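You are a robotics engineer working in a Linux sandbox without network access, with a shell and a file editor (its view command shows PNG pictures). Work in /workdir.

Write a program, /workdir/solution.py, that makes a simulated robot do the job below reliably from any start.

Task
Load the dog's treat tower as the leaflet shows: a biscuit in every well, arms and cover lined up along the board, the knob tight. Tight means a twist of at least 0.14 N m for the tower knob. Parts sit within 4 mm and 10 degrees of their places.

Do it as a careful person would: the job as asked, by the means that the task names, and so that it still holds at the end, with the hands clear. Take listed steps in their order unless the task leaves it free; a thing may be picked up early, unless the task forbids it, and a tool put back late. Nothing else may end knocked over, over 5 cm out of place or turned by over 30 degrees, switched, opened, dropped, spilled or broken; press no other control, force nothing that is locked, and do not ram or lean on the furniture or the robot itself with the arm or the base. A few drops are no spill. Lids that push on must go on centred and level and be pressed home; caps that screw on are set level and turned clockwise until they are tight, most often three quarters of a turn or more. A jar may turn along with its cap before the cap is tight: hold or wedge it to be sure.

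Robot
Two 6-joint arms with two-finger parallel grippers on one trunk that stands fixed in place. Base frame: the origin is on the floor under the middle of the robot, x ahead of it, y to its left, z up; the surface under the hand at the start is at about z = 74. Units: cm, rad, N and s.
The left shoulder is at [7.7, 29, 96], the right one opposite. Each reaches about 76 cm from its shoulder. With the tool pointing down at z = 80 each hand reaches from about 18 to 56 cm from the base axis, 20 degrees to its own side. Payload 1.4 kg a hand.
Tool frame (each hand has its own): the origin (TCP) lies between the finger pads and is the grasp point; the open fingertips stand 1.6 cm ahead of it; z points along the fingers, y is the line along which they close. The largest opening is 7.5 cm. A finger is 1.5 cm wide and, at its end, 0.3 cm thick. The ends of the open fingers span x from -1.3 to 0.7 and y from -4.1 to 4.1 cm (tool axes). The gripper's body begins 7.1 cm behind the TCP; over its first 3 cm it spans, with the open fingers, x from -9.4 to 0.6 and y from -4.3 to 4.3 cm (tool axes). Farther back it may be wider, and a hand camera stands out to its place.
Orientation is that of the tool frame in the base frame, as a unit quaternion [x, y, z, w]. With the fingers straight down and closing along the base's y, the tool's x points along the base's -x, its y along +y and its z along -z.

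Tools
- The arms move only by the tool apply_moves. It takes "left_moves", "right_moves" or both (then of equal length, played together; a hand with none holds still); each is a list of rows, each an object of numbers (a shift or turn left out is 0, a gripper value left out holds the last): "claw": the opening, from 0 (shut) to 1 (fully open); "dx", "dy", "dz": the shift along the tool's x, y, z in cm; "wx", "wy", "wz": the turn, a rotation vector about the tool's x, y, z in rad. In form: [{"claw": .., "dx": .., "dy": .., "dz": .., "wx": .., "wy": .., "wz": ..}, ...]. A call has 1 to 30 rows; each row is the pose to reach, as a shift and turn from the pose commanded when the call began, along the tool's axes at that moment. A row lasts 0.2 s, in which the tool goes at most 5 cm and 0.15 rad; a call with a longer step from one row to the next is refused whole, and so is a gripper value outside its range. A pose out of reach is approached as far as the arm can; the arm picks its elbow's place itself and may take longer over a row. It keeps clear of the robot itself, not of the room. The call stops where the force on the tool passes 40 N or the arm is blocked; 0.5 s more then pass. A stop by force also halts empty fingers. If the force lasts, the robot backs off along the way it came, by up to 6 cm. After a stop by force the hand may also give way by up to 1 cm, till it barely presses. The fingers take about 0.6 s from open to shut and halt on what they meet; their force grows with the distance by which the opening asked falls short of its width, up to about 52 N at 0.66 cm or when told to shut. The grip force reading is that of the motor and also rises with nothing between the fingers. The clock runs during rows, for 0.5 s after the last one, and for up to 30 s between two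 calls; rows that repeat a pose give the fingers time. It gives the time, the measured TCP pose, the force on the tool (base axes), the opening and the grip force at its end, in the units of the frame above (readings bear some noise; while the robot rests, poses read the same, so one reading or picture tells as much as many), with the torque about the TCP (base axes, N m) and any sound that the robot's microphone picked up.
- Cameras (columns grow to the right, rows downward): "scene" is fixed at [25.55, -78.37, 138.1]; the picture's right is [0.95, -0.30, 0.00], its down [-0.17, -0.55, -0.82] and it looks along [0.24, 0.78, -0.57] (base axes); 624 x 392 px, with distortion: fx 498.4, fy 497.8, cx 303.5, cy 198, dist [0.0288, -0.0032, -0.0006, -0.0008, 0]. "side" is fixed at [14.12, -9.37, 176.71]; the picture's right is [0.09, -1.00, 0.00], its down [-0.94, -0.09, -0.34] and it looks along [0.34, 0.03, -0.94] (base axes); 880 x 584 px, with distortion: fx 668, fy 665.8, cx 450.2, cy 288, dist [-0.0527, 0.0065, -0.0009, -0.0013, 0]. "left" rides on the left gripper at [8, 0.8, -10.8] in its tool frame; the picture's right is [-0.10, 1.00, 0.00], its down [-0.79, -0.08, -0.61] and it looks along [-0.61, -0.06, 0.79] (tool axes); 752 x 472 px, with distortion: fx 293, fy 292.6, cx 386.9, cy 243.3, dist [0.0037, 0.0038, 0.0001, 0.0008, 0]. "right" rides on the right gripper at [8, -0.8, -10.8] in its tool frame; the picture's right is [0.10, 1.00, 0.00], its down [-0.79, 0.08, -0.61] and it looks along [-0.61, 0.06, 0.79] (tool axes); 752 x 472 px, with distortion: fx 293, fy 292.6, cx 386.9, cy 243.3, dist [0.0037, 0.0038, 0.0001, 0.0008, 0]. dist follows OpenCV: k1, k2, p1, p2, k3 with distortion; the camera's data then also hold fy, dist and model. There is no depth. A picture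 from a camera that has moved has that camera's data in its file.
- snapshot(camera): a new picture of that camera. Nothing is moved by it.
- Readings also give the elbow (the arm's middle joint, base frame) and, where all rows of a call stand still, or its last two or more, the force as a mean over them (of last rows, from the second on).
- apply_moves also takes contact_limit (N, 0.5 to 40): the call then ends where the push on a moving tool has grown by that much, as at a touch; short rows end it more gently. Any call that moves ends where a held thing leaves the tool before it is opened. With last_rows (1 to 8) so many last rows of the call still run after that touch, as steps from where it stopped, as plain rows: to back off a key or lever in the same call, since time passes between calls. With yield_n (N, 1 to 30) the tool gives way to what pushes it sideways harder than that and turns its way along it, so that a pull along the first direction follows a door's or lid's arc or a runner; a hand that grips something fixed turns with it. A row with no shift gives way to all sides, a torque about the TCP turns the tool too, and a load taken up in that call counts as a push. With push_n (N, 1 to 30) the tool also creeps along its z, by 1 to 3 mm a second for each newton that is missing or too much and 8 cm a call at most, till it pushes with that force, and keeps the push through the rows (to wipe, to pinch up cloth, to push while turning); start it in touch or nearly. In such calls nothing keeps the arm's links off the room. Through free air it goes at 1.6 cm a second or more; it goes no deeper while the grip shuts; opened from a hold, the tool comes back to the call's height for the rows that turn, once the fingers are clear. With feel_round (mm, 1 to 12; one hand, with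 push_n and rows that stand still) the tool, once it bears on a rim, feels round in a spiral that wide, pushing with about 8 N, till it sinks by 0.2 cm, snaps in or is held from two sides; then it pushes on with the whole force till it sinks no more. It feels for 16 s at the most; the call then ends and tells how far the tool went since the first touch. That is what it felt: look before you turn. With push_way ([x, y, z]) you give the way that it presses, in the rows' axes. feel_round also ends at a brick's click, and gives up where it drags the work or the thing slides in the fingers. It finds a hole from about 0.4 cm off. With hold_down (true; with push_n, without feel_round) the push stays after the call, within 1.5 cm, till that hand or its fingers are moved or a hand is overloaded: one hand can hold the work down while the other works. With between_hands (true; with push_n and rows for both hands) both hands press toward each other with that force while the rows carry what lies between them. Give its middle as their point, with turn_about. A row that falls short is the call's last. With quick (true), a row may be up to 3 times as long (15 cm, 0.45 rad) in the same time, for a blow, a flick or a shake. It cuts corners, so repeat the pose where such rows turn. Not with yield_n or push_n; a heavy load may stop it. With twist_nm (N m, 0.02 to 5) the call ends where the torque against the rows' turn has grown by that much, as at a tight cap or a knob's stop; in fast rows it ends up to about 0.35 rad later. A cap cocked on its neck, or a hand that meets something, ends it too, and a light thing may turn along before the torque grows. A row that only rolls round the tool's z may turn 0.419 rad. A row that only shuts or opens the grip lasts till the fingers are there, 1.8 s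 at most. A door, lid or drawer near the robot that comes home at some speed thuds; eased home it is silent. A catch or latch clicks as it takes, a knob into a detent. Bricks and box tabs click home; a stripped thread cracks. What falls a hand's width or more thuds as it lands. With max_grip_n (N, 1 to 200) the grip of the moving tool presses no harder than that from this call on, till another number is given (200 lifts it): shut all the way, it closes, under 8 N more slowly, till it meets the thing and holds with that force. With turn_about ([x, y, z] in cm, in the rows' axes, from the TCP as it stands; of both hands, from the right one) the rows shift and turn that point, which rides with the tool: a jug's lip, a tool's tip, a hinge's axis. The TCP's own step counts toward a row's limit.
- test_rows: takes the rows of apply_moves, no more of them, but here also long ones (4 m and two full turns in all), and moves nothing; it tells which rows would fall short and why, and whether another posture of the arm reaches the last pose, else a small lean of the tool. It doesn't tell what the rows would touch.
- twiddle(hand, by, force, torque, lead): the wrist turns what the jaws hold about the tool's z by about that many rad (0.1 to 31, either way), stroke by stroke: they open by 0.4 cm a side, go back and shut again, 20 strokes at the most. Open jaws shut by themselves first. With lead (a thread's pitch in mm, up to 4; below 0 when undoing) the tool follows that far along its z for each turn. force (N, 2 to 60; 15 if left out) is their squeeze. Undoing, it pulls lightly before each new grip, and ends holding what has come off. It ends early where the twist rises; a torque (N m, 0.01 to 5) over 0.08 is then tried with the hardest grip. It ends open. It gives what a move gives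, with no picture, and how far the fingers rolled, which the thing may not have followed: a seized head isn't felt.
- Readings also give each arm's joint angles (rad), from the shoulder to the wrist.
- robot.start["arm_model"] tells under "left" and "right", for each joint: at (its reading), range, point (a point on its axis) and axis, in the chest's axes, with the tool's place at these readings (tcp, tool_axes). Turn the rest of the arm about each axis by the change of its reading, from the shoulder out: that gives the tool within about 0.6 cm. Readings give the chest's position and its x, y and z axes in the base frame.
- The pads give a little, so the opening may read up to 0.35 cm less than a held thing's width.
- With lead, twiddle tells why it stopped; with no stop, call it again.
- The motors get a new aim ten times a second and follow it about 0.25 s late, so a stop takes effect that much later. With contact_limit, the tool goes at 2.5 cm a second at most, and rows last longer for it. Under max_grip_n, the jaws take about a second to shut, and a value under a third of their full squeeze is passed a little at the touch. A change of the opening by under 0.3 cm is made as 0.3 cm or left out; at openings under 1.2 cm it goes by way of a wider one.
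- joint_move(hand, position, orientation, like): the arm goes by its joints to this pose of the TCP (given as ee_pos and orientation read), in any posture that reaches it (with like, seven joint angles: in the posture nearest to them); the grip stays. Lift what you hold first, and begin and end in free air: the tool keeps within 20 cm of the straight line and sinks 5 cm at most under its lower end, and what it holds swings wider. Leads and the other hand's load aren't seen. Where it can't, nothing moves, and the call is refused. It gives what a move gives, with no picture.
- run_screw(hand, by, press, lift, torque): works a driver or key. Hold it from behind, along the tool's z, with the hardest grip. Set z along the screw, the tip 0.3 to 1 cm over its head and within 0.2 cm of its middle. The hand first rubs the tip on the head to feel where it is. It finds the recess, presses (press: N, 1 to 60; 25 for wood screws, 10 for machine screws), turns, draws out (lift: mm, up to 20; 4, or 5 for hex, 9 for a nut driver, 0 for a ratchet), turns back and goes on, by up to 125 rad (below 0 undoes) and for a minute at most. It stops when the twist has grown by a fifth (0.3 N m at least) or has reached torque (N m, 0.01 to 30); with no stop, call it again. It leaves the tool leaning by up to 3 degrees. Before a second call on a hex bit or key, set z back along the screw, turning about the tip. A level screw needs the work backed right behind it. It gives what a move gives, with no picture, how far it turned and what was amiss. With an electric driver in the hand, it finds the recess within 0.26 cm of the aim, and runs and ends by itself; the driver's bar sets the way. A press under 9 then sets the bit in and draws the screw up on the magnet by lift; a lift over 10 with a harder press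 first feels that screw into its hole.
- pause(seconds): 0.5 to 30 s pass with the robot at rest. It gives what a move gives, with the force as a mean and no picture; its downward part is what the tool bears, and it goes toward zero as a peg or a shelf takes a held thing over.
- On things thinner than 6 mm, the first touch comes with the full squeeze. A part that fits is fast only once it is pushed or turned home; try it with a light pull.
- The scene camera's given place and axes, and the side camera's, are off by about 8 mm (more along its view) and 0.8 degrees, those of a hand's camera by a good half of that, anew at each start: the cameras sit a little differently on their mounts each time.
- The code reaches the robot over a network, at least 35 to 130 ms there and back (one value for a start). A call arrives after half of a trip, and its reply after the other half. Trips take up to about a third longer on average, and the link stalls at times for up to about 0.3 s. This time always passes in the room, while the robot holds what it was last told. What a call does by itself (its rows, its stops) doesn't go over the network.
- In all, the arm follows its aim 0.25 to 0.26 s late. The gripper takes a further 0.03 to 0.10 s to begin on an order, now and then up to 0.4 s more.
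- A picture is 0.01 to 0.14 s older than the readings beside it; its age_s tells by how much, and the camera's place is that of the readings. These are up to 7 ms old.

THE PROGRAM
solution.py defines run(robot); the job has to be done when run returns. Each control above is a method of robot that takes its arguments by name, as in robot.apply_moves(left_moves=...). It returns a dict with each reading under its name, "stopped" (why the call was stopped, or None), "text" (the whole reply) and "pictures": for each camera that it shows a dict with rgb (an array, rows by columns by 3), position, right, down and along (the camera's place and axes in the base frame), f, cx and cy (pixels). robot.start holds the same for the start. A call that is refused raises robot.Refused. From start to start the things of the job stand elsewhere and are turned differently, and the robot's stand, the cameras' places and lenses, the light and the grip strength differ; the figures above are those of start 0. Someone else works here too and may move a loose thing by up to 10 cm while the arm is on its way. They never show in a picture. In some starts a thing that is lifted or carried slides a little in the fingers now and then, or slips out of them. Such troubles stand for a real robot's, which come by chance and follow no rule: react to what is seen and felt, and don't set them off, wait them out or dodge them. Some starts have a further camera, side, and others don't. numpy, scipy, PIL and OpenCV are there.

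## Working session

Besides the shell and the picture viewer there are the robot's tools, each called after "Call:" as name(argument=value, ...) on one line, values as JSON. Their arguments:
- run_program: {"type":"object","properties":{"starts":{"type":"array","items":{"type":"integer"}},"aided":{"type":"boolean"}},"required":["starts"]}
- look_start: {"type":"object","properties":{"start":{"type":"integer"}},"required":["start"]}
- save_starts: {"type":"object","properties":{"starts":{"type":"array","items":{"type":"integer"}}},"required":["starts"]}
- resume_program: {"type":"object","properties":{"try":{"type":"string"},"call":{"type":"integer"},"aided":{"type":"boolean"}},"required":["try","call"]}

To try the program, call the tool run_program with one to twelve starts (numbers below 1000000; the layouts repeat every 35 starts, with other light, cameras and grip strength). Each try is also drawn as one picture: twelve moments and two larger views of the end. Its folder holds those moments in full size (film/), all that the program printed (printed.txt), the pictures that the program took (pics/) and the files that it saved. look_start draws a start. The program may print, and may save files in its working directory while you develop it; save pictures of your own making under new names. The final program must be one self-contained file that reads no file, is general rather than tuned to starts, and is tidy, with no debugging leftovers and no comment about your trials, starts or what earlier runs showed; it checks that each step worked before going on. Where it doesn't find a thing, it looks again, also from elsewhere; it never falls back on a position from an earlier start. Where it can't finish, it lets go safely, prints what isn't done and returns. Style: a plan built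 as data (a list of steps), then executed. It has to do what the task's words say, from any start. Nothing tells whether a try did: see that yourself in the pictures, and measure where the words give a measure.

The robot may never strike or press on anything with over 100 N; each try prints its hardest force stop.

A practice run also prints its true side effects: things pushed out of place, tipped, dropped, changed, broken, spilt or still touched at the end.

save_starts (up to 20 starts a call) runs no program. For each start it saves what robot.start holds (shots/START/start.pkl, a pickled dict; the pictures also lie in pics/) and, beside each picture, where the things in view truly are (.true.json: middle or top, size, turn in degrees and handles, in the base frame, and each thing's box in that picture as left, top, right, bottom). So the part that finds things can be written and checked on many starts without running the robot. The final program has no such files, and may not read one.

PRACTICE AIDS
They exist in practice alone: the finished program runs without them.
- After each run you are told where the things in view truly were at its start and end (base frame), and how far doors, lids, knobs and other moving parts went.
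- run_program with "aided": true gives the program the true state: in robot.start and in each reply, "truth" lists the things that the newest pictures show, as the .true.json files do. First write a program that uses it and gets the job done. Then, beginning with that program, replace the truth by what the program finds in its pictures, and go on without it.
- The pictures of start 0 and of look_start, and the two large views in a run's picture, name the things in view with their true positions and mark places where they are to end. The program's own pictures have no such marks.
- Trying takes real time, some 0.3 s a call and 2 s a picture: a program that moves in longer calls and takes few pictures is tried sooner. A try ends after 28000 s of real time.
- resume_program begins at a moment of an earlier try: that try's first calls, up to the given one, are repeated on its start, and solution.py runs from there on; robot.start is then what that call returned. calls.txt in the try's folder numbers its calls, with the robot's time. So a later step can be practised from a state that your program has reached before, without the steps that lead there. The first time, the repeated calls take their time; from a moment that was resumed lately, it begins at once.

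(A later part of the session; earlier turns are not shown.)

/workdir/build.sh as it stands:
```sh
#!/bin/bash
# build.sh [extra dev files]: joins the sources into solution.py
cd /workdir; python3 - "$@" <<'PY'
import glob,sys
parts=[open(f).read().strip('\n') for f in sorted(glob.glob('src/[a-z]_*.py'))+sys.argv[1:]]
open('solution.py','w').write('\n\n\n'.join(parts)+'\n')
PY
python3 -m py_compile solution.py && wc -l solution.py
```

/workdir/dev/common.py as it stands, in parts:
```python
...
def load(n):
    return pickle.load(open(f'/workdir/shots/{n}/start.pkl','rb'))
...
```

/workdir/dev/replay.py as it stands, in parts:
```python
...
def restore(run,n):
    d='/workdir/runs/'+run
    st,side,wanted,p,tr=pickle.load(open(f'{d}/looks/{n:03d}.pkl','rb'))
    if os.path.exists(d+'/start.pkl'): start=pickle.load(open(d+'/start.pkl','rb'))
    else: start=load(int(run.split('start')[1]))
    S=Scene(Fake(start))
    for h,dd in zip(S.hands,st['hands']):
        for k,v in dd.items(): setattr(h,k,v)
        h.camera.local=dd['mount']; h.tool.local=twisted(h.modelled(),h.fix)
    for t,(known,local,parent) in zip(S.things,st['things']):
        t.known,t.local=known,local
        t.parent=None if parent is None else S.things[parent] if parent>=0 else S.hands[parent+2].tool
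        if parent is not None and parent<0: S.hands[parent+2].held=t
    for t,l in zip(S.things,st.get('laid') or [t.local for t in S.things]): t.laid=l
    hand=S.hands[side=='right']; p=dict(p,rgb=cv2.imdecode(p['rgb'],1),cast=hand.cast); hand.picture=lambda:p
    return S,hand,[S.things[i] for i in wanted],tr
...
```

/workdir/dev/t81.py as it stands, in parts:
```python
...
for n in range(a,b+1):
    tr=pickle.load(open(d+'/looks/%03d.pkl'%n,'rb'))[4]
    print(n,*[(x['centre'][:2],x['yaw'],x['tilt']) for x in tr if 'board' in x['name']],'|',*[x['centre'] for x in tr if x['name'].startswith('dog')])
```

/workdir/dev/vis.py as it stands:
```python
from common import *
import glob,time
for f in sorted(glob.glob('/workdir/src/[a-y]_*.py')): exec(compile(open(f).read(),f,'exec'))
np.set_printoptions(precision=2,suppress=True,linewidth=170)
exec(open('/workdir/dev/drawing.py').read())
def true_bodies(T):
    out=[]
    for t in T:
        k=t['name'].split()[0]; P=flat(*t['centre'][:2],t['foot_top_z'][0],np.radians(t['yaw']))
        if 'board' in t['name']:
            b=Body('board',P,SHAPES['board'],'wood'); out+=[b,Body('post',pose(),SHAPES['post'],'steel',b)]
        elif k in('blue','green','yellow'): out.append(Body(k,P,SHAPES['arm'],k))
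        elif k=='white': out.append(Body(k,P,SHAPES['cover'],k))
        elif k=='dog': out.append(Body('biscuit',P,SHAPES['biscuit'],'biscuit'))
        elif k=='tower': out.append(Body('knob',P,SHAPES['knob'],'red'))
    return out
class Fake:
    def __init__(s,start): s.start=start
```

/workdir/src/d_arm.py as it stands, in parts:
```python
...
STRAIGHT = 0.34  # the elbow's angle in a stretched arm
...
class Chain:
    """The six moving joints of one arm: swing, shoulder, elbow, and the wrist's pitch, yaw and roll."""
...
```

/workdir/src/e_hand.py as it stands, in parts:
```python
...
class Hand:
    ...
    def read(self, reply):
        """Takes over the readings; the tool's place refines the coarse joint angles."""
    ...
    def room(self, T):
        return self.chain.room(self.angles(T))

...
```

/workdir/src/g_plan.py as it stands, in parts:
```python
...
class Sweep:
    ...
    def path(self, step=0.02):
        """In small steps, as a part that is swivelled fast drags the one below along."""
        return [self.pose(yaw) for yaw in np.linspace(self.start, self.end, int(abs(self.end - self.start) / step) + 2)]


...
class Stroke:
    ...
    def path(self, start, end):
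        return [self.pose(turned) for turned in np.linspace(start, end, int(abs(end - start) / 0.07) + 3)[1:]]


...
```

View /workdir/dev/a.png

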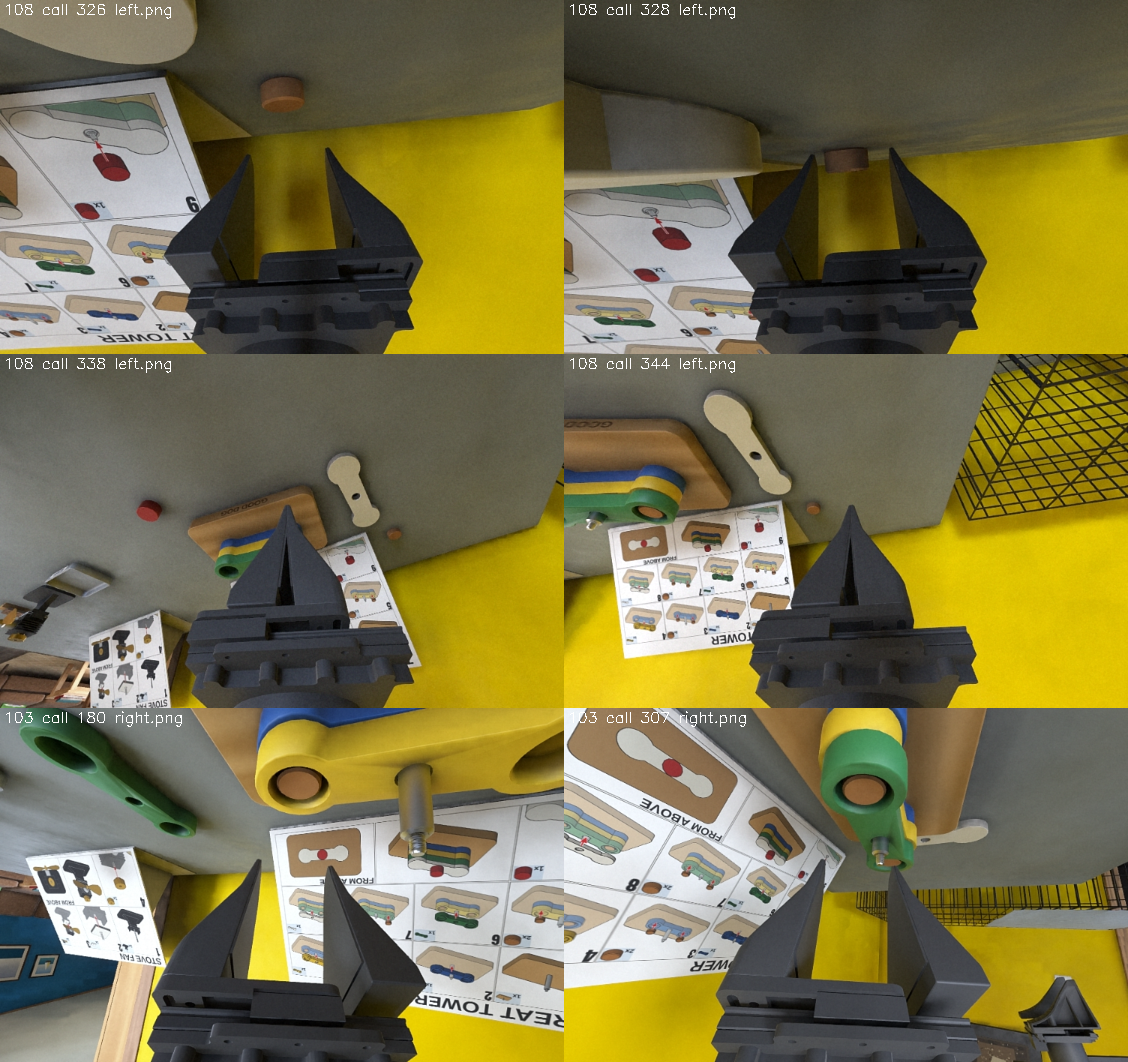

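Call:
run_program(starts=[112,113,114,115,116,117,118,119,120,121,122,123])

```text
start 112: the program ran to its end; ended at 1381 s after 798 calls; force stops 0; side effects: none; picture: runs/069_start112/film.png
truly, at the start (base frame, cm): treat tower board middle [63.4, 0.8, 80.4], turned -81.0 degrees; blue swivel arm middle [33.2, -23.4, 75.2], turned -77.0 degrees; dog biscuit middle [43.8, 26.6, 74.7], turned 46.0 degrees; dog biscuit middle [35.9, -8.1, 74.7], turned -55.0 degrees; yellow swivel arm middle [65.3, 40.7, 75.2], turned -50.0 degrees; dog biscuit middle [46.8, -6.2, 74.7], turned -110.0 degrees; dog biscuit middle [44.5, -24.5, 74.7], turned -170.0 degrees; green swivel arm middle [62.9, -28.3, 75.2], turned -170.0 degrees; dog biscuit middle [57.3, -18.7, 74.7], turned 85.0 degrees; dog biscuit middle [44.5, 6.2, 74.7], turned 104.0 degrees; white swivel cover middle [61.1, 22.5, 74.7], turned 169.0 degrees; tower knob middle [47.5, -18.2, 75.2], turned -151.0 degrees
truly, at the end (base frame, cm): treat tower board middle [58.0, 4.3, 80.4], turned -82.0 degrees; blue swivel arm middle [58.0, 4.4, 78.4], turned -81.0 degrees; dog biscuit middle [56.9, 11.0, 78.5], turned 56.0 degrees; dog biscuit middle [59.2, -2.3, 83.4], turned -124.0 degrees; yellow swivel arm middle [58.0, 4.3, 80.8], turned -82.0 degrees; dog biscuit middle [57.1, 11.2, 80.9], turned -105.0 degrees; green swivel arm middle [58.0, 4.3, 83.2], turned -80.0 degrees; dog biscuit middle [58.9, -2.4, 80.9], turned 84.0 degrees; dog biscuit middle [56.8, 10.9, 83.4], turned 108.0 degrees; white swivel cover middle [58.0, 4.3, 85.1], turned 100.0 degrees; tower knob middle [58.0, 4.3, 87.1], turned -163.0 degrees; scrap tray middle [53.0, -52.2, 75.1], turned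 -90.0 degrees; thumb nut middle [53.5, -70.0, 86.0], turned -90.0 degrees; stove fan head middle [51.7, -70.0, 83.0], turned -90.0 degrees; new module middle [53.5, -70.0, 80.5], turned -90.0 degrees
look the table over: the pictures don't agree
The treat tower is loaded.

start 113: the program ran to its end; ended at 1488 s after 849 calls; force stops 0; side effects: none; picture: runs/069_start113/film.png
truly, at the start (base frame, cm): treat tower board middle [63.6, -2.3, 80.4], turned -94.0 degrees; blue swivel arm middle [65.5, -22.2, 75.2], turned -179.0 degrees; dog biscuit middle [51.7, 39.8, 74.7], turned -33.0 degrees; dog biscuit middle [46.3, 10.9, 74.7], turned -31.0 degrees; yellow swivel arm middle [57.2, 30.2, 75.2], turned -5.0 degrees; dog biscuit middle [44.4, -3.9, 74.7], turned -37.0 degrees; dog biscuit middle [46.2, -9.9, 74.7], turned 55.0 degrees; green swivel arm middle [51.8, -35.3, 75.2], turned -158.0 degrees; dog biscuit middle [50.3, -22.8, 74.7], turned 154.0 degrees; dog biscuit middle [32.8, -1.6, 74.7], turned -17.0 degrees; white swivel cover middle [56.1, 19.9, 74.7], turned 7.0 degrees; tower knob middle [40.9, -21.4, 75.2], turned -75.0 degrees
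truly, at the end (base frame, cm): treat tower board middle [63.6, -2.3, 80.4], turned -94.0 degrees; blue swivel arm middle [63.6, -2.4, 78.4], turned -94.0 degrees; dog biscuit middle [64.3, 4.5, 78.5], turned -68.0 degrees; dog biscuit middle [63.2, -9.1, 80.9], turned -36.0 degrees; yellow swivel arm middle [63.6, -2.4, 80.8], turned -93.0 degrees; dog biscuit middle [64.0, 4.4, 80.9], turned -72.0 degrees; dog biscuit middle [62.9, -9.1, 83.4], turned 62.0 degrees; green swivel arm middle [63.6, -2.3, 83.2], turned -95.0 degrees; dog biscuit middle [63.0, -9.2, 78.5], turned 160.0 degrees; dog biscuit middle [64.5, 4.5, 83.4], turned 77.0 degrees; white swivel cover middle [63.6, -2.3, 85.1], turned -94.0 degrees; tower knob middle [63.6, -2.3, 87.1], turned -62.0 degrees; scrap tray middle [53.0, -52.2, 75.1], turned -90.0 degrees; thumb nut middle [53.5, -70.0, 86.0], turned -90.0 degrees; stove fan head middle [51.7, -70.0, 83.0], turned -90.0 degrees
The treat tower is loaded.

start 114: the program ran to its end; ended at 1622 s after 958 calls; force stops 0; side effects: none; picture: runs/069_start114/film.png
truly, at the start (base frame, cm): treat tower board middle [50.9, -4.9, 80.4], turned -95.0 degrees; blue swivel arm middle [39.7, -29.1, 75.2], turned 173.0 degrees; dog biscuit middle [40.0, 24.3, 74.7], turned 89.0 degrees; dog biscuit middle [36.9, -2.6, 74.7], turned -67.0 degrees; yellow swivel arm middle [47.4, 32.0, 75.2], turned 174.0 degrees; dog biscuit middle [34.7, 6.5, 74.7], turned 105.0 degrees; dog biscuit middle [57.1, -27.8, 74.7], turned 146.0 degrees; green swivel arm middle [53.0, -40.2, 75.2], turned -176.0 degrees; dog biscuit middle [64.7, -31.1, 74.7], turned 62.0 degrees; dog biscuit middle [36.4, -17.2, 74.7], turned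 -125.0 degrees; white swivel cover middle [54.9, 16.7, 74.7], turned -7.0 degrees; tower knob middle [30.7, -10.4, 75.2], turned 78.0 degrees
truly, at the end (base frame, cm): treat tower board middle [50.8, -4.8, 80.4], turned -95.0 degrees; blue swivel arm middle [50.8, -4.8, 78.4], turned -94.0 degrees; dog biscuit middle [50.4, -11.5, 78.5], turned -60.0 degrees; yellow swivel arm middle [50.8, -4.8, 80.8], turned 86.0 degrees; dog biscuit middle [50.5, -11.6, 80.9], turned 96.0 degrees; dog biscuit middle [51.4, 1.9, 83.4], turned 157.0 degrees; green swivel arm middle [50.9, -4.8, 83.2], turned -95.0 degrees; dog biscuit middle [50.4, -11.7, 83.4], turned -174.0 degrees; dog biscuit middle [51.3, 2.1, 80.9], turned -128.0 degrees; white swivel cover middle [50.9, -4.8, 85.1], turned -95.0 degrees; tower knob middle [50.8, -4.8, 87.1], turned 110.0 degrees; scrap tray middle [48.0, -57.2, 75.1], turned -90.0 degrees; thumb nut middle [48.5, -75.0, 86.0], turned -90.0 degrees
blue arm onto the post: the blue arm has been moved
green arm onto the post: stopped in row 6 (right hand): the held thing left the tool; the commanded pose is now the measured one
The treat tower is loaded.

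start 115: the program ran to its end; ended at 1409 s after 828 calls; force stops 0; side effects: none; picture: runs/069_start115/film.png
truly, at the start (base frame, cm): treat tower board middle [60.0, 1.4, 80.4], turned 91.0 degrees; blue swivel arm middle [62.4, -17.5, 75.2], turned 0.0 degrees; dog biscuit middle [44.5, -9.0, 74.7], turned 3.0 degrees; dog biscuit middle [36.3, -12.7, 74.7], turned 98.0 degrees; yellow swivel arm middle [60.0, 30.5, 75.2], turned 0.0 degrees; dog biscuit middle [54.5, 37.6, 74.7], turned -88.0 degrees; dog biscuit middle [39.6, -18.6, 74.7], turned 13.0 degrees; green swivel arm middle [68.1, -32.6, 75.2], turned 166.0 degrees; dog biscuit middle [42.7, 1.5, 74.7], turned 125.0 degrees; dog biscuit middle [40.7, 15.8, 74.7], turned -16.0 degrees; white swivel cover middle [59.1, 22.7, 74.7], turned 0.0 degrees; tower knob middle [41.5, -24.5, 75.2], turned 88.0 degrees
truly, at the end (base frame, cm): treat tower board middle [59.9, 1.3, 80.4], turned 91.0 degrees; blue swivel arm middle [59.9, 1.3, 78.4], turned 89.0 degrees; dog biscuit middle [59.8, -5.5, 78.5], turned 2.0 degrees; dog biscuit middle [59.9, -5.5, 83.4], turned 101.0 degrees; yellow swivel arm middle [59.8, 1.3, 80.8], turned -90.0 degrees; dog biscuit middle [59.9, 8.1, 78.5], turned -159.0 degrees; dog biscuit middle [59.9, 8.1, 80.9], turned 43.0 degrees; green swivel arm middle [59.9, 1.3, 83.2], turned -88.0 degrees; dog biscuit middle [59.6, -5.6, 80.9], turned 114.0 degrees; dog biscuit middle [59.6, 8.2, 83.4], turned -73.0 degrees; white swivel cover middle [59.8, 1.3, 85.1], turned -85.0 degrees; tower knob middle [59.9, 1.3, 87.1], turned 89.0 degrees; scrap tray middle [53.0, -52.2, 75.1], turned -90.0 degrees; thumb nut middle [53.5, -70.0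, 86.0], turned -90.0 degrees; stove fan head middle [51.7, -70.0, 83.0], turned -90.0 degrees
The treat tower is loaded.

start 116: the program ran to its end; ended at 1514 s after 859 calls; force stops 0; side effects: none; picture: runs/069_start116/film.png
truly, at the start (base frame, cm): treat tower board middle [61.5, 1.6, 80.4], turned -94.0 degrees; blue swivel arm middle [67.4, -20.7, 75.2], turned 10.0 degrees; dog biscuit middle [48.3, 9.3, 74.7], turned -43.0 degrees; dog biscuit middle [35.7, 23.7, 74.7], turned -20.0 degrees; yellow swivel arm middle [48.6, 36.8, 75.2], turned -2.0 degrees; dog biscuit middle [39.1, -16.0, 74.7], turned -159.0 degrees; dog biscuit middle [33.9, 14.4, 74.7], turned 75.0 degrees; green swivel arm middle [62.5, -34.2, 75.2], turned -10.0 degrees; dog biscuit middle [47.2, -0.3, 74.7], turned 90.0 degrees; dog biscuit middle [48.8, -22.3, 74.7], turned 53.0 degrees; white swivel cover middle [60.0, 23.1, 74.7], turned -6.0 degrees; tower knob middle [41.3, -9.7, 75.2], turned 30.0 degrees; scrap tray middle [53.0, -52.2, 75.1], turned -90.0 degrees; thumb nut middle [53.5, -70.0, 86.0], turned -90.0 degrees; stove fan head middle [51.7, -70.0, 83.0], turned -90.0 degrees; new module middle [53.5, -70.0, 80.5], turned -90.0 degrees
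truly, at the end (base frame, cm): treat tower board middle [61.6, 1.6, 80.4], turned -94.0 degrees; blue swivel arm middle [61.6, 1.6, 78.4], turned 86.0 degrees; dog biscuit middle [61.1, -5.2, 80.9], turned -36.0 degrees; dog biscuit middle [60.9, -5.1, 83.4], turned -59.0 degrees; yellow swivel arm middle [61.6, 1.7, 80.8], turned -93.0 degrees; dog biscuit middle [62.1, 8.5, 78.5], turned 158.0 degrees; dog biscuit middle [62.0, 8.4, 83.4], turned -14.0 degrees; green swivel arm middle [61.6, 1.6, 83.2], turned 86.0 degrees; dog biscuit middle [62.0, 8.3, 80.9], turned 46.0 degrees; dog biscuit middle [61.1, -5.2, 78.5], turned 50.0 degrees; white swivel cover middle [61.6, 1.6, 85.1], turned -94.0 degrees; tower knob middle [61.6, 1.6, 87.1], turned -6.0 degrees; scrap tray middle [53.0, -52.2, 75.1], turned -90.0 degrees; thumb nut middle [53.5, -70.0, 86.0], turned -90.0 degrees; stove fan head middle [51.7, -70.0, 83.0], turned -90.0 degrees; new module middle [53.5, -70.0, 80.5], turned -90.0 degrees
knob tight: the parts had turned with the knob
The treat tower is loaded.

start 117: the program ran to its end; ended at 1606 s after 960 calls; force stops 0; side effects: none; picture: runs/069_start117/film.png
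truly, at the start (base frame, cm): treat tower board middle [64.0, -3.9, 80.4], turned -91.0 degrees; blue swivel arm middle [60.0, -26.5, 75.2], turned 0.0 degrees; dog biscuit middle [42.7, 16.4, 74.7], turned -151.0 degrees; dog biscuit middle [46.2, -23.0, 74.7], turned -107.0 degrees; yellow swivel arm middle [59.6, 32.4, 75.2], turned 133.0 degrees; dog biscuit middle [41.7, -1.5, 74.7], turned -142.0 degrees; dog biscuit middle [50.6, 3.4, 74.7], turned 126.0 degrees; green swivel arm middle [49.1, -38.9, 75.2], turned -19.0 degrees; dog biscuit middle [38.2, -26.0, 74.7], turned -57.0 degrees; dog biscuit middle [50.0, 9.2, 74.7], turned -180.0 degrees; white swivel cover middle [58.3, 18.4, 74.7], turned 2.0 degrees; tower knob middle [48.4, -6.7, 75.2], turned -167.0 degrees
truly, at the end (base frame, cm): treat tower board middle [64.0, -3.9, 80.4], turned -91.0 degrees; blue swivel arm middle [64.1, -4.0, 78.4], turned 89.0 degrees; dog biscuit middle [64.3, 2.9, 78.5], turned -170.0 degrees; dog biscuit middle [63.9, -10.9, 78.5], turned -98.0 degrees; yellow swivel arm middle [64.0, -3.9, 80.8], turned 90.0 degrees; dog biscuit middle [64.0, -10.8, 80.9], turned -143.0 degrees; dog biscuit middle [64.1, 3.1, 83.4], turned 40.0 degrees; green swivel arm middle [64.1, -3.9, 83.2], turned 89.0 degrees; dog biscuit middle [63.9, -10.7, 83.4], turned -118.0 degrees; dog biscuit middle [64.0, 3.0, 80.9], turned 161.0 degrees; white swivel cover middle [64.0, -3.9, 85.1], turned -90.0 degrees; tower knob middle [64.0, -3.9, 87.1], turned 114.0 degrees; scrap tray middle [53.0, -57.2, 75.1], turned -90.0 degrees
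green arm onto the post: stopped in row 6 (right hand): the held thing left the tool; the commanded pose is now the measured one
green arm onto the post: stopped in row 6 (right hand): the held thing left the tool; the commanded pose is now the measured one
The treat tower is loaded.

start 118: the program ran to its end; ended at 1442 s after 846 calls; force stops 0; side effects: none; picture: runs/069_start118/film.png
truly, at the start (base frame, cm): treat tower board middle [56.0, -1.4, 80.4], turned -80.0 degrees; blue swivel arm middle [55.0, -21.5, 75.2], turned 0.0 degrees; dog biscuit middle [66.5, 31.1, 74.7], turned 71.0 degrees; dog biscuit middle [38.0, 11.5, 74.7], turned -118.0 degrees; yellow swivel arm middle [37.0, 30.3, 75.2], turned 98.0 degrees; dog biscuit middle [35.4, -19.3, 74.7], turned -142.0 degrees; dog biscuit middle [37.4, -6.0, 74.7], turned 80.0 degrees; green swivel arm middle [54.9, -35.8, 75.2], turned 178.0 degrees; dog biscuit middle [37.6, -12.7, 74.7], turned 90.0 degrees; dog biscuit middle [31.4, 15.2, 74.7], turned -173.0 degrees; white swivel cover middle [56.6, 21.7, 74.7], turned 8.0 degrees; tower knob middle [40.4, -27.3, 75.2], turned 106.0 degrees
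truly, at the end (base frame, cm): treat tower board middle [56.0, -1.5, 80.4], turned -80.0 degrees; blue swivel arm middle [56.0, -1.5, 78.4], turned 100.0 degrees; dog biscuit middle [54.6, 5.2, 78.5], turned -8.0 degrees; dog biscuit middle [57.0, -8.2, 83.4], turned -153.0 degrees; yellow swivel arm middle [56.0, -1.5, 80.8], turned 101.0 degrees; dog biscuit middle [57.1, -8.2, 78.5], turned -147.0 degrees; dog biscuit middle [57.1, -8.2, 80.9], turned 71.0 degrees; green swivel arm middle [56.0, -1.4, 83.2], turned -81.0 degrees; dog biscuit middle [54.8, 5.3, 80.9], turned 11.0 degrees; dog biscuit middle [54.9, 5.1, 83.4], turned -137.0 degrees; white swivel cover middle [56.0, -1.5, 85.1], turned -77.0 degrees; tower knob middle [56.0, -1.5, 87.1], turned 88.0 degrees; scrap tray middle [48.0, -52.2, 75.1], turned -90.0 degrees; thumb nut middle [48.5, -70.0, 86.0], turned -90.0 degrees; stove fan head middle [46.7, -70.0, 83.0], turned -90.0 degrees; new module middle [48.5, -70.0, 80.5], turned -90.0 degrees
green arm onto the post: the green arm has been moved
green arm onto the post: the green arm has been moved
The treat tower is loaded.

start 119: the program ran to its end; ended at 1421 s after 856 calls; force stops 0; side effects: none; picture: runs/069_start119/film.png
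truly, at the start (base frame, cm): treat tower board middle [57.6, -6.9, 80.4], turned -95.0 degrees; blue swivel arm middle [53.5, -27.1, 75.2], turned -5.0 degrees; dog biscuit middle [41.6, -18.1, 74.7], turned 157.0 degrees; dog biscuit middle [30.6, 4.6, 74.7], turned -106.0 degrees; yellow swivel arm middle [39.0, 17.8, 75.2], turned 18.0 degrees; dog biscuit middle [57.2, 17.9, 74.7], turned -43.0 degrees; dog biscuit middle [39.8, -9.6, 74.7], turned 1.0 degrees; green swivel arm middle [60.1, -38.2, 75.2], turned 2.0 degrees; dog biscuit middle [29.7, -12.2, 74.7], turned -168.0 degrees; dog biscuit middle [35.0, -20.4, 74.7], turned -46.0 degrees; white swivel cover middle [59.0, 37.3, 74.7], turned 149.0 degrees; tower knob middle [39.2, 5.2, 75.2], turned 169.0 degrees
truly, at the end (base frame, cm): treat tower board middle [57.4, -6.9, 80.4], turned -96.0 degrees; blue swivel arm middle [57.4, -6.9, 78.4], turned 85.0 degrees; dog biscuit middle [56.7, -13.6, 78.5], turned 151.0 degrees; dog biscuit middle [56.6, -13.6, 80.9], turned 169.0 degrees; yellow swivel arm middle [57.4, -6.9, 80.8], turned 85.0 degrees; dog biscuit middle [58.0, 0.1, 78.5], turned -127.0 degrees; dog biscuit middle [56.6, -13.6, 83.4], turned -30.0 degrees; green swivel arm middle [57.4, -6.9, 83.2], turned 84.0 degrees; dog biscuit middle [58.3, -0.2, 83.4], turned -70.0 degrees; dog biscuit middle [58.2, -0.2, 80.9], turned 13.0 degrees; white swivel cover middle [57.5, -6.9, 85.1], turned 86.0 degrees; tower knob middle [57.4, -6.9, 87.1], turned 130.0 degrees; scrap tray middle [48.0, -57.2, 75.1], turned -90.0 degrees
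green arm onto the post: the green arm has been moved
The treat tower is loaded.

start 120: the program ran to its end; ended at 1407 s after 800 calls; force stops 0; side effects: none; picture: runs/069_start120/film.png
truly, at the start (base frame, cm): treat tower board middle [59.5, 3.5, 80.4], turned 82.0 degrees; blue swivel arm middle [64.8, -18.5, 75.2], turned -1.0 degrees; dog biscuit middle [31.3, 25.1, 74.7], turned 35.0 degrees; dog biscuit middle [37.5, -14.5, 74.7], turned -7.0 degrees; yellow swivel arm middle [35.8, 34.2, 75.2], turned 7.0 degrees; dog biscuit middle [35.0, -0.2, 74.7], turned -168.0 degrees; dog biscuit middle [44.2, -13.7, 74.7], turned -116.0 degrees; green swivel arm middle [55.2, -32.6, 75.2], turned -161.0 degrees; dog biscuit middle [44.0, 5.9, 74.7], turned -18.0 degrees; dog biscuit middle [33.1, 14.2, 74.7], turned -49.0 degrees; white swivel cover middle [61.4, 40.1, 74.7], turned -51.0 degrees; tower knob middle [26.2, -6.6, 75.2], turned -92.0 degrees; scrap tray middle [48.0, -47.2, 75.1], turned -90.0 degrees
truly, at the end (base frame, cm): treat tower board middle [59.4, 3.5, 80.4], turned 82.0 degrees; blue swivel arm middle [59.5, 3.4, 78.4], turned 81.0 degrees; dog biscuit middle [60.1, 10.3, 83.4], turned 67.0 degrees; dog biscuit middle [58.6, -3.3, 83.4], turned -35.0 degrees; yellow swivel arm middle [59.4, 3.5, 80.8], turned -98.0 degrees; dog biscuit middle [58.3, -3.2, 80.9], turned 153.0 degrees; dog biscuit middle [60.6, 10.3, 78.5], turned -175.0 degrees; green swivel arm middle [59.4, 3.5, 83.2], turned -97.0 degrees; dog biscuit middle [58.4, -3.2, 78.5], turned -26.0 degrees; dog biscuit middle [60.4, 10.1, 80.9], turned -3.0 degrees; white swivel cover middle [59.4, 3.5, 85.1], turned -95.0 degrees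; tower knob middle [59.4, 3.5, 87.1], turned -15.0 degrees; scrap tray middle [48.0, -47.2, 75.1], turned -90.0 degrees; thumb nut middle [48.5, -65.0, 86.0], turned -90.0 degrees; stove fan head middle [46.7, -65.0, 83.0], turned -90.0 degrees; new module middle [48.5, -65.0, 80.5], turned -90.0 degrees
second biscuit into the yellow arm: the biscuit has been moved
The treat tower is loaded.

start 121: the program ran to its end; ended at 760 s after 426 calls; force stops 0; side effects: none; picture: runs/069_start121/film.png
truly, at the start (base frame, cm): treat tower board middle [61.8, -11.1, 80.4], turned -88.0 degrees; blue swivel arm middle [59.9, -31.5, 75.2], turned 1.0 degrees; dog biscuit middle [37.2, -25.7, 74.7], turned -161.0 degrees; dog biscuit middle [33.2, 2.9, 74.7], turned -139.0 degrees; yellow swivel arm middle [53.4, 29.3, 75.2], turned 101.0 degrees; dog biscuit middle [40.9, 4.1, 74.7], turned -61.0 degrees; dog biscuit middle [41.9, -4.7, 74.7], turned 6.0 degrees; green swivel arm middle [48.8, -44.5, 75.2], turned 18.0 degrees; dog biscuit middle [46.7, -13.0, 74.7], turned 104.0 degrees; dog biscuit middle [44.8, -22.4, 74.7], turned -144.0 degrees; white swivel cover middle [58.7, 12.5, 74.7], turned 0.0 degrees; tower knob middle [28.7, -7.9, 75.2], turned -131.0 degrees
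truly, at the end (base frame, cm): treat tower board middle [61.8, -11.1, 80.4], turned -88.0 degrees; blue swivel arm middle [61.8, -11.1, 78.4], turned 94.0 degrees; dog biscuit middle [61.3, -4.3, 78.5], turned -157.0 degrees; dog biscuit middle [61.7, -17.9, 83.4], turned 159.0 degrees; yellow swivel arm middle [61.8, -11.1, 80.8], turned -90.0 degrees; dog biscuit middle [62.2, -17.9, 78.5], turned -56.0 degrees; dog biscuit middle [61.9, -4.1, 81.0], turned -3.0 degrees; green swivel arm middle [61.8, -11.1, 83.2], turned 90.0 degrees; dog biscuit middle [61.6, -17.9, 81.0], turned 82.0 degrees; dog biscuit middle [61.8, -4.4, 83.4], turned -144.0 degrees; white swivel cover middle [34.8, 29.7, 74.7], turned 60.0 degrees; tower knob middle [28.7, -7.9, 75.2], turned -131.0 degrees; scrap tray middle [53.0, -62.2, 75.1], turned -90.0 degrees
cover onto the post: the cover doesn't come to rest over its place
cover onto the post: the left hand doesn't reach that far
cover onto the post: the left hand doesn't reach that far
cover onto the post: the left hand doesn't reach that far
cover onto the post: the left hand doesn't reach that far
cover onto the post: the left hand doesn't reach that far
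Not done: cover onto the post, arms and cover in line, knob onto the stud, knob tight

start 122: the program ran to its end; ended at 1454 s after 810 calls; force stops 0; side effects: none; picture: runs/069_start122/film.png
truly, at the start (base frame, cm): treat tower board middle [59.3, 1.8, 80.4], turned -82.0 degrees; blue swivel arm middle [55.9, -20.4, 75.2], turned 9.0 degrees; dog biscuit middle [43.2, -3.8, 74.7], turned 30.0 degrees; dog biscuit middle [24.2, -8.6, 74.7], turned 126.0 degrees; yellow swivel arm middle [29.4, 17.3, 75.2], turned 69.0 degrees; dog biscuit middle [32.6, -2.4, 74.7], turned -165.0 degrees; dog biscuit middle [52.5, -31.3, 74.7], turned -35.0 degrees; green swivel arm middle [66.9, -33.3, 75.2], turned -13.0 degrees; dog biscuit middle [37.7, -8.9, 74.7], turned 3.0 degrees; dog biscuit middle [40.4, -19.3, 74.7], turned -33.0 degrees; white swivel cover middle [49.9, 34.1, 74.7], turned 113.0 degrees; tower knob middle [34.5, -27.1, 75.2], turned -118.0 degrees; scrap tray middle [48.0, -52.2, 75.1], turned -90.0 degrees
truly, at the end (base frame, cm): treat tower board middle [59.4, 1.7, 80.4], turned -82.0 degrees; blue swivel arm middle [59.4, 1.7, 78.4], turned 97.0 degrees; dog biscuit middle [60.1, -4.8, 80.9], turned -50.0 degrees; dog biscuit middle [58.5, 8.5, 78.5], turned -155.0 degrees; yellow swivel arm middle [59.4, 1.7, 80.8], turned 98.0 degrees; dog biscuit middle [60.2, -5.0, 78.5], turned -64.0 degrees; green swivel arm middle [59.4, 1.7, 83.2], turned 98.0 degrees; dog biscuit middle [58.3, 8.5, 83.4], turned -3.0 degrees; white swivel cover middle [59.3, 1.7, 85.1], turned 102.0 degrees; tower knob middle [59.4, 1.7, 87.1], turned -100.0 degrees; scrap tray middle [48.0, -52.2, 75.1], turned -90.0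 degrees; thumb nut middle [48.5, -70.0, 86.0], turned -90.0 degrees; stove fan head middle [46.7, -70.0, 83.0], turned -90.0 degrees; new module middle [48.5, -70.0, 80.5], turned -90.0 degrees; stove fan foot middle [48.5, -70.0, 80.1], turned -90.0 degrees
second biscuit into the blue arm: the biscuit has been moved
The treat tower is loaded.

start 123: the program ran to its end; ended at 1409 s after 808 calls; force stops 0; side effects: none; picture: runs/069_start123/film.png
truly, at the start (base frame, cm): treat tower board middle [61.9, -4.1, 80.4], turned -92.0 degrees; blue swivel arm middle [57.9, -25.1, 75.2], turned -12.0 degrees; dog biscuit middle [38.0, 4.0, 74.7], turned 127.0 degrees; dog biscuit middle [40.9, 13.8, 74.7], turned -24.0 degrees; yellow swivel arm middle [72.4, 33.9, 75.2], turned -28.0 degrees; dog biscuit middle [48.8, 5.7, 74.7], turned 86.0 degrees; dog biscuit middle [38.8, -24.1, 74.7], turned -70.0 degrees; green swivel arm middle [64.0, -39.2, 75.2], turned 157.0 degrees; dog biscuit middle [43.6, 1.3, 74.7], turned 89.0 degrees; dog biscuit middle [45.9, -5.4, 74.7], turned -72.0 degrees; white swivel cover middle [61.6, 17.9, 74.7], turned -8.0 degrees; tower knob middle [45.0, -14.8, 75.2], turned -10.0 degrees
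truly, at the end (base frame, cm): treat tower board middle [61.9, -4.2, 80.4], turned -92.0 degrees; blue swivel arm middle [61.8, -4.3, 78.4], turned 88.0 degrees; dog biscuit middle [61.6, -11.1, 80.9], turned 41.0 degrees; dog biscuit middle [61.5, -11.0, 83.4], turned -79.0 degrees; yellow swivel arm middle [61.9, -4.3, 80.8], turned -91.0 degrees; dog biscuit middle [62.1, 2.5, 83.4], turned 133.0 degrees; dog biscuit middle [61.6, -11.1, 78.5], turned -104.0 degrees; green swivel arm middle [61.9, -4.2, 83.2], turned -92.0 degrees; dog biscuit middle [61.9, 2.5, 80.9], turned 167.0 degrees; dog biscuit middle [62.2, 2.4, 78.5], turned 1.0 degrees; white swivel cover middle [61.9, -4.2, 85.1], turned -91.0 degrees; tower knob middle [61.9, -4.2, 87.1], turned -58.0 degrees; scrap tray middle [53.0, -57.2, 75.1], turned -90.0 degrees
blue arm onto the post: the blue arm has been moved
The treat tower is loaded.
```

```bash
cd /workdir && cp solution.py solution_v1.txt && awk '$4=="snapshot" && $1>360{printf "%s(%s) ",$1,$2}' runs/069_start121/calls.txt; ./build.sh dev/wrap.py
```

```text
362(656.0) 367(663.7) 375(676.3) 383(687.4) 387(692.4) 389(696.2) 391(699.1) 393(702.1) 395(706.8) 401(715.0) 408(724.3) 414(732.2) 416(736.0) 418(738.9) 421(747.1) 2010 solution.py
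```

Call:
run_program(starts=[121], aided=true)

```text
start 121: the program ran to its end; ended at 1613 s after 899 calls; force stops 0; side effects: none; picture: runs/070_start121/film.png
truly, at the start (base frame, cm): treat tower board middle [61.8, -11.1, 80.4], turned -88.0 degrees; blue swivel arm middle [59.9, -31.5, 75.2], turned 1.0 degrees; dog biscuit middle [37.2, -25.7, 74.7], turned -161.0 degrees; dog biscuit middle [33.2, 2.9, 74.7], turned -139.0 degrees; yellow swivel arm middle [53.4, 29.3, 75.2], turned 101.0 degrees; dog biscuit middle [40.9, 4.1, 74.7], turned -61.0 degrees; dog biscuit middle [41.9, -4.7, 74.7], turned 6.0 degrees; green swivel arm middle [48.8, -44.5, 75.2], turned 18.0 degrees; dog biscuit middle [46.7, -13.0, 74.7], turned 104.0 degrees; dog biscuit middle [44.8, -22.4, 74.7], turned -144.0 degrees; white swivel cover middle [58.7, 12.5, 74.7], turned 0.0 degrees; tower knob middle [28.7, -7.9, 75.2], turned -131.0 degrees
truly, at the end (base frame, cm): treat tower board middle [61.7, -11.3, 80.4], turned -88.0 degrees; blue swivel arm middle [61.8, -11.3, 78.4], turned 92.0 degrees; dog biscuit middle [61.5, -4.5, 78.5], turned -157.0 degrees; dog biscuit middle [61.6, -4.5, 80.9], turned -88.0 degrees; yellow swivel arm middle [61.7, -11.3, 80.8], turned 92.0 degrees; dog biscuit middle [62.0, -18.1, 78.5], turned -58.0 degrees; dog biscuit middle [61.7, -18.2, 83.4], turned 30.0 degrees; green swivel arm middle [61.7, -11.2, 83.2], turned 91.0 degrees; dog biscuit middle [61.9, -18.1, 80.9], turned 146.0 degrees; dog biscuit middle [61.3, -4.6, 83.4], turned -83.0 degrees; white swivel cover middle [61.7, -11.3, 85.1], turned -90.0 degrees; tower knob middle [61.7, -11.3, 87.1], turned 154.0 degrees; scrap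 tray middle [53.0, -62.2, 75.1], turned -90.0 degrees
yellow arm onto the post: stopped in row 6 (left hand): the held thing left the tool; the commanded pose is now the measured one
yellow arm onto the post: the yellow arm has been moved
The treat tower is loaded.
```

```bash
cd /workdir && grep offsets runs/070_start121/log.txt; grep -A45 "STEP thread cover" runs/070_start121/log.txt | cut -c1-200
```

```text
  25    36  offsets [ 0.4 -0.2 -0.  -3.5  1.4  0.9 -0.1 -0.4 -0.1] [ 0.2 -0.1 -0.  -3.1  1.  -1.6  0.1  0.4 -0.1] known 12
 348   642 STEP thread cover
 348   642  take cover left tilt 54 [58.9  12.89 74.  ]
 353   655  look 81 l d[-0.2  0.2 -0.  -0.2 -0.3 -0.1] cover 0.88/73 0.1s
 355   658  look 82 l d[-0.1 -0.   0.   0.2  0.2 -0.1] cover 0.89/79 0.1s
 360   665   gap 3.94 50.5
 362   670  look 83 l d[ 0.   0.3 -0.6  1.1  0.4  0. ] board 0.90/20 cover 0.63/71 est[-5.21  7.13 17.46] true[-5.26  6.99 17.4 ] yaw 49.0/50 tilt 1.8/1 SLID [-0.08 -0.03 -0.38] 2.4 0.1s
 364   673  look 84 l d[ 0.7  0.1  0.1 -0.5  0.3  0. ] board 0.99/7 cover 0.43/71 est[ 0.16 -0.71 17.37] true[-0.03 -0.9  17.2 ] yaw 49.6/51 tilt 1.5/2 0.5s
 370   682  look 85 l d[-0.5 -0.2 -0.1  0.5 -0.3  0.1] board 0.90/24 cover 0.58/70 est[-0.33  0.53 14.28] true[-0.19  0.41 14.2 ] yaw 51.5/51 tilt 0.9/2 0.1s
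 376   690  look 86 l d[-0.  -0.  -0.1 -0.  -0.2  0. ] board 0.86/25 cover 0.54/71 est[-0.    0.04 14.48] true[ 0.19 -0.21 14.4 ] yaw 50.4/50 tilt 0.1/1 0.1s
 378   692  look 87 l d[-0.1  0.   0.3 -0.2 -0.1 -0. ] board 0.86/27 cover 0.55/70 est[ 0.03  0.1  13.13] true[ 0.1 -0.1 13. ] yaw 49.3/49 tilt 0.4/1 0.1s
 383   698  look 88 l d[ 0.   0.  -0.3 -0.4 -0.2 -0. ] board 0.86/28 cover 0.51/70 est[ 0.01 -0.12 12.57] true[ 0.09 -0.3  12.5 ] yaw 49.3/50 tilt 0.5/1 0.1s
 385   705  look 89 l d[ 0.2  0.2  0.1 -0.2  0.   0. ] board 0.90/27 cover 0.54/70 est[-0.07 -0.07 12.45] true[-0.01 -0.2  12.4 ] yaw 49.0/49 tilt 0.8/1 0.1s
 385   705   SITS NOT cover 0.3 [ 0.1  -0.02  0.1 ] [-7.0, 5.6, 2.3]
 392   715  look 90 l d[-0.  -0.1 -0.2  0.2  0.2 -0. ] board 0.84/28 cover 0.52/70 est[-0.22 -0.06 12.69] true[-0.21 -0.19 12.7 ] yaw 49.5/50 tilt 0.3/1 0.1s
 394   722  look 91 l d[ 0.1  0.1  0.2 -0.2 -0.1  0. ] board 0.89/28 cover 0.52/70 est[-0.17 -0.06 12.47] true[-0.21 -0.19 12.4 ] yaw 49.6/50 tilt 0.5/1 0.1s
 394   722   SITS NOT cover 0.3 [ 0.15 -0.1   0.12] [-3.9, 4.0, 3.7]
 402   734  look 92 l d[-0.1 -0.  -0.2  0.1  0.1  0. ] board 0.86/29 cover 0.57/70 est[-0.01  0.09 12.33] true[ 0.   0.  12.3] yaw 49.9/50 tilt 1.1/1 0.1s
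 409   743  look 93 l d[ 0.   0.  -0.  -0.1  0.  -0. ] board 0.86/29 cover 0.58/70 est[ 0.01  0.11 12.22] true[ 0.   0.  12.2] yaw 49.7/50 tilt 1.1/1 0.1s
 416   752  look 94 l d[ 0.  -0.1 -0.   0.2  0.1  0. ] board 0.82/26 cover 0.46/72 est[-0.   -0.13 13.63] true[-0.21 -0.29 13.6 ] yaw 50.0/50 tilt 0.9/1 0.1s
 421   759  look 95 l d[-0.3 -0.   0.2 -0.1 -0.  -0. ] board 0.84/27 cover 0.58/70 est[-0.12  0.35 12.97] true[-0.09  0.3  13.  ] yaw 49.4/50 tilt 1.4/2 0.1s
 423   760  look 96 l d[ 0.   0.   0.1  0.  -0.1  0. ] board 0.83/28 cover 0.52/70 est[ 0.21  0.09 13.06] true[ 0.2  -0.01 13.  ] yaw 49.8/50 tilt 0.8/1 0.1s
 425   767  look 97 l d[ 0.1  0.1  0.1 -0.2 -0.2  0. ] board 0.80/32 cover 0.62/68 est[ 0.03  0.14 11.24] true[ 0.1 -0.  11.2] yaw 49.6/50 tilt 0.2/0 0.1s
 425   767   SITS cover 0.3 [-0.13 -0.06 -1.11] [0.6, -0.2, 0.8]
 426   767  look 98 l d[-0.   0.   0.  -0.  -0.1 -0. ] board 0.80/32 cover 0.62/68 est[ 0.04  0.15 11.25] true[ 0.1 -0.  11.2] yaw 49.7/50 tilt 0.2/0 0.1s
 426   767   SITS cover -0.9 [-0.14 -0.07  0.1 ] [0.6, -0.2, 0.8]
 426   767  slid in 50 calls [ 0.15 -0.03 -0.1  -0.07  0.2   0.35] [0.6, -0.2, 0.8]
 429   771  look 99 l d[ 0.3 -0.1 -0.4  0.3 -0.   0. ] board 0.84/22 cover 0.58/80 yaw 49.8/50 0.1s
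 429   771 STEP line_up 1.5
 429   771  sweep push right [230. 180.  40.]
 432   782  look 100 r d[-0.   0.  -0.  -0.1  0.4  0. ] board 0.83/62 cover 0.72/93 yaw 50.4/50 0.1s
 437   797  look 101 r d[-0.  -0.1 -0.2 -0.7 -0.3 -0. ] board 0.93/28 blue  0.87/24 yaw 3.1/2 yello 0.88/31 yaw 1.0/0 green 0.53/39 yaw 0.7/-1 cover 0.74/109 yaw -1.5/-3 0.1s
 437   797  sweep gather 4 left [181. 180.  60.]
 440   808  look 102 l d[-0.1  0.1 -0.2  0.1  0.7 -0. ] board 0.87/46 blue  0.86/20 yaw 3.3/2 yello 0.88/46 yaw 0.7/0 green 0.61/42 yaw -0.4/-1 cover 0.69/64 yaw -2.0/-3 0.1s
 445   816  look 103 l d[-0.1  0.1 -0.  -0.1 -0.3 -0. ] board 0.54/195 0.1s
 450   823  look 104 l d[ 0.2 -0.2 -0.   0.2  0.6  0. ] board 0.87/41 blue  0.76/21 yaw 1.0/0 yello 0.77/30 yaw 0.3/0 green 0.59/44 yaw -0.7/-1 cover 0.71/67 yaw -3.0/-3 0.1s
 450   823  sweep gather 1 right [-3.  0. 45.]
 453   834  look 105 r d[ 0.   0.  -0.1 -0.   0.9 -0. ] board 0.93/62 cover 0.81/64 yaw -2.7/-3 0.1s
 458   841  look 106 r d[-0.   0.1 -0.   0.3  0.2  0. ] board 0.96/63 0.1s
 465   850  look 107 r d[ 0.1 -0.1  0.  -0.1  0.  -0. ] board 0.95/65 blue  0.78/48 yaw 0.7/0 yello 0.83/44 yaw -0.4/0 green 0.81/39 yaw -1.2/-1 cover 0.76/58 yaw -0.8/-2 0.1s
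 465   850 STEP set_knob
 465   850  take knob right tilt 45 [28.93 -7.36 74.  ]
 468   859  look 108 r d[-0.4 -0.3  0.  -0.1 -0.3 -0.2] knob 0.74/42 0.1s
 470   861  look 109 r d[ 0.1 -0.  -0.1  0.2  0.  -0.2] knob 0.83/41 0.1s
 477   871   gap 3.87 51.4
 480   879  look 110 r d[-0.1  0.1 -0.1 -0.6  0.  -0. ] board 0.67/207 knob 0.91/31 est[ 0.25  0.14 17.12] true[ 0.2   0.09 17.1 ] yaw 70.0/61 tilt 1.1/1 0.1s
 483   882  look 111 r d[-0.  -0.1  0.   0.1 -0.5 -0.1] board 0.65/269 knob 0.87/31 est[-0.14  0.14 15.22] true[-0.2   0.11 15.1 ] yaw 69.4/61 tilt 0.7/1 0.1s
```

```bash
cd /workdir/dev && cat > t93.py <<'E'
from replay import *
import glob,re
rows=[]
for d in sorted(glob.glob('/workdir/runs/06[3-7]_*'))+['/workdir/runs/070_start121']:
    if not os.path.exists(d+'/log.txt') or not os.path.exists(d+'/start.pkl'): continue
    L=open(d+'/log.txt').read().split('\n')
    if len(L)<120: continue
    start=pickle.load(open(d+'/start.pkl','rb')); C={s:Chain(start,s) for s in('left','right')}
    blocks=re.split(r'\n(?=.* STEP )','\n'.join(L))
    for b in blocks:
        m=re.match(r'.* STEP (thread|fill|set_knob)',b)
        if not m: continue
        b=b[b.rindex(' take '):] if ' take ' in b else ''
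        lk=[l for l in b.split('\n') if ' look ' in l and 'est[' in l and 'board' in l]
        if len(lk)<2: continue
        n=int(lk[1].split()[3]); st,side,*_=pickle.load(open(d+'/looks/%03d.pkl'%n,'rb')); q=st['hands'][side=='right']['links']
        rows.append((m.group(1),C[side].room(q),(q[2]-STRAIGHT)/2,len(lk)))
for k in('thread','fill','set_knob'):
    R=np.array([r[1:] for r in rows if r[0]==k])
    for a,b in zip([-1,.05,.1,.15,.2,.25,.3],[.05,.1,.15,.2,.25,.3,9]):
        s=R[(R[:,0]>=a)&(R[:,0]<b)]
        if len(s): print(k,a,b,len(s),'looks %.1f max %d'%(s[:,2].mean(),s[:,2].max()), s[:,2].astype(int) if len(s)<12 else '')
E
python3 t93.py
```

```text
thread 0.05 0.1 2 looks 13.0 max 16 [10 16]
thread 0.15 0.2 20 looks 7.5 max 10 
thread 0.2 0.25 25 looks 8.1 max 27 
thread 0.25 0.3 28 looks 7.2 max 18 
thread 0.3 9 25 looks 7.0 max 16 
fill 0.2 0.25 2 looks 4.5 max 5 [5 4]
fill 0.25 0.3 28 looks 4.7 max 7 
fill 0.3 9 120 looks 4.7 max 8 
set_knob 0.1 0.15 1 looks 8.0 max 8 [8]
set_knob 0.2 0.25 1 looks 5.0 max 5 [5]
set_knob 0.25 0.3 9 looks 5.3 max 7 [5 5 5 7 5 5 5 5 6]
set_knob 0.3 9 13 looks 10.1 max 25 
```

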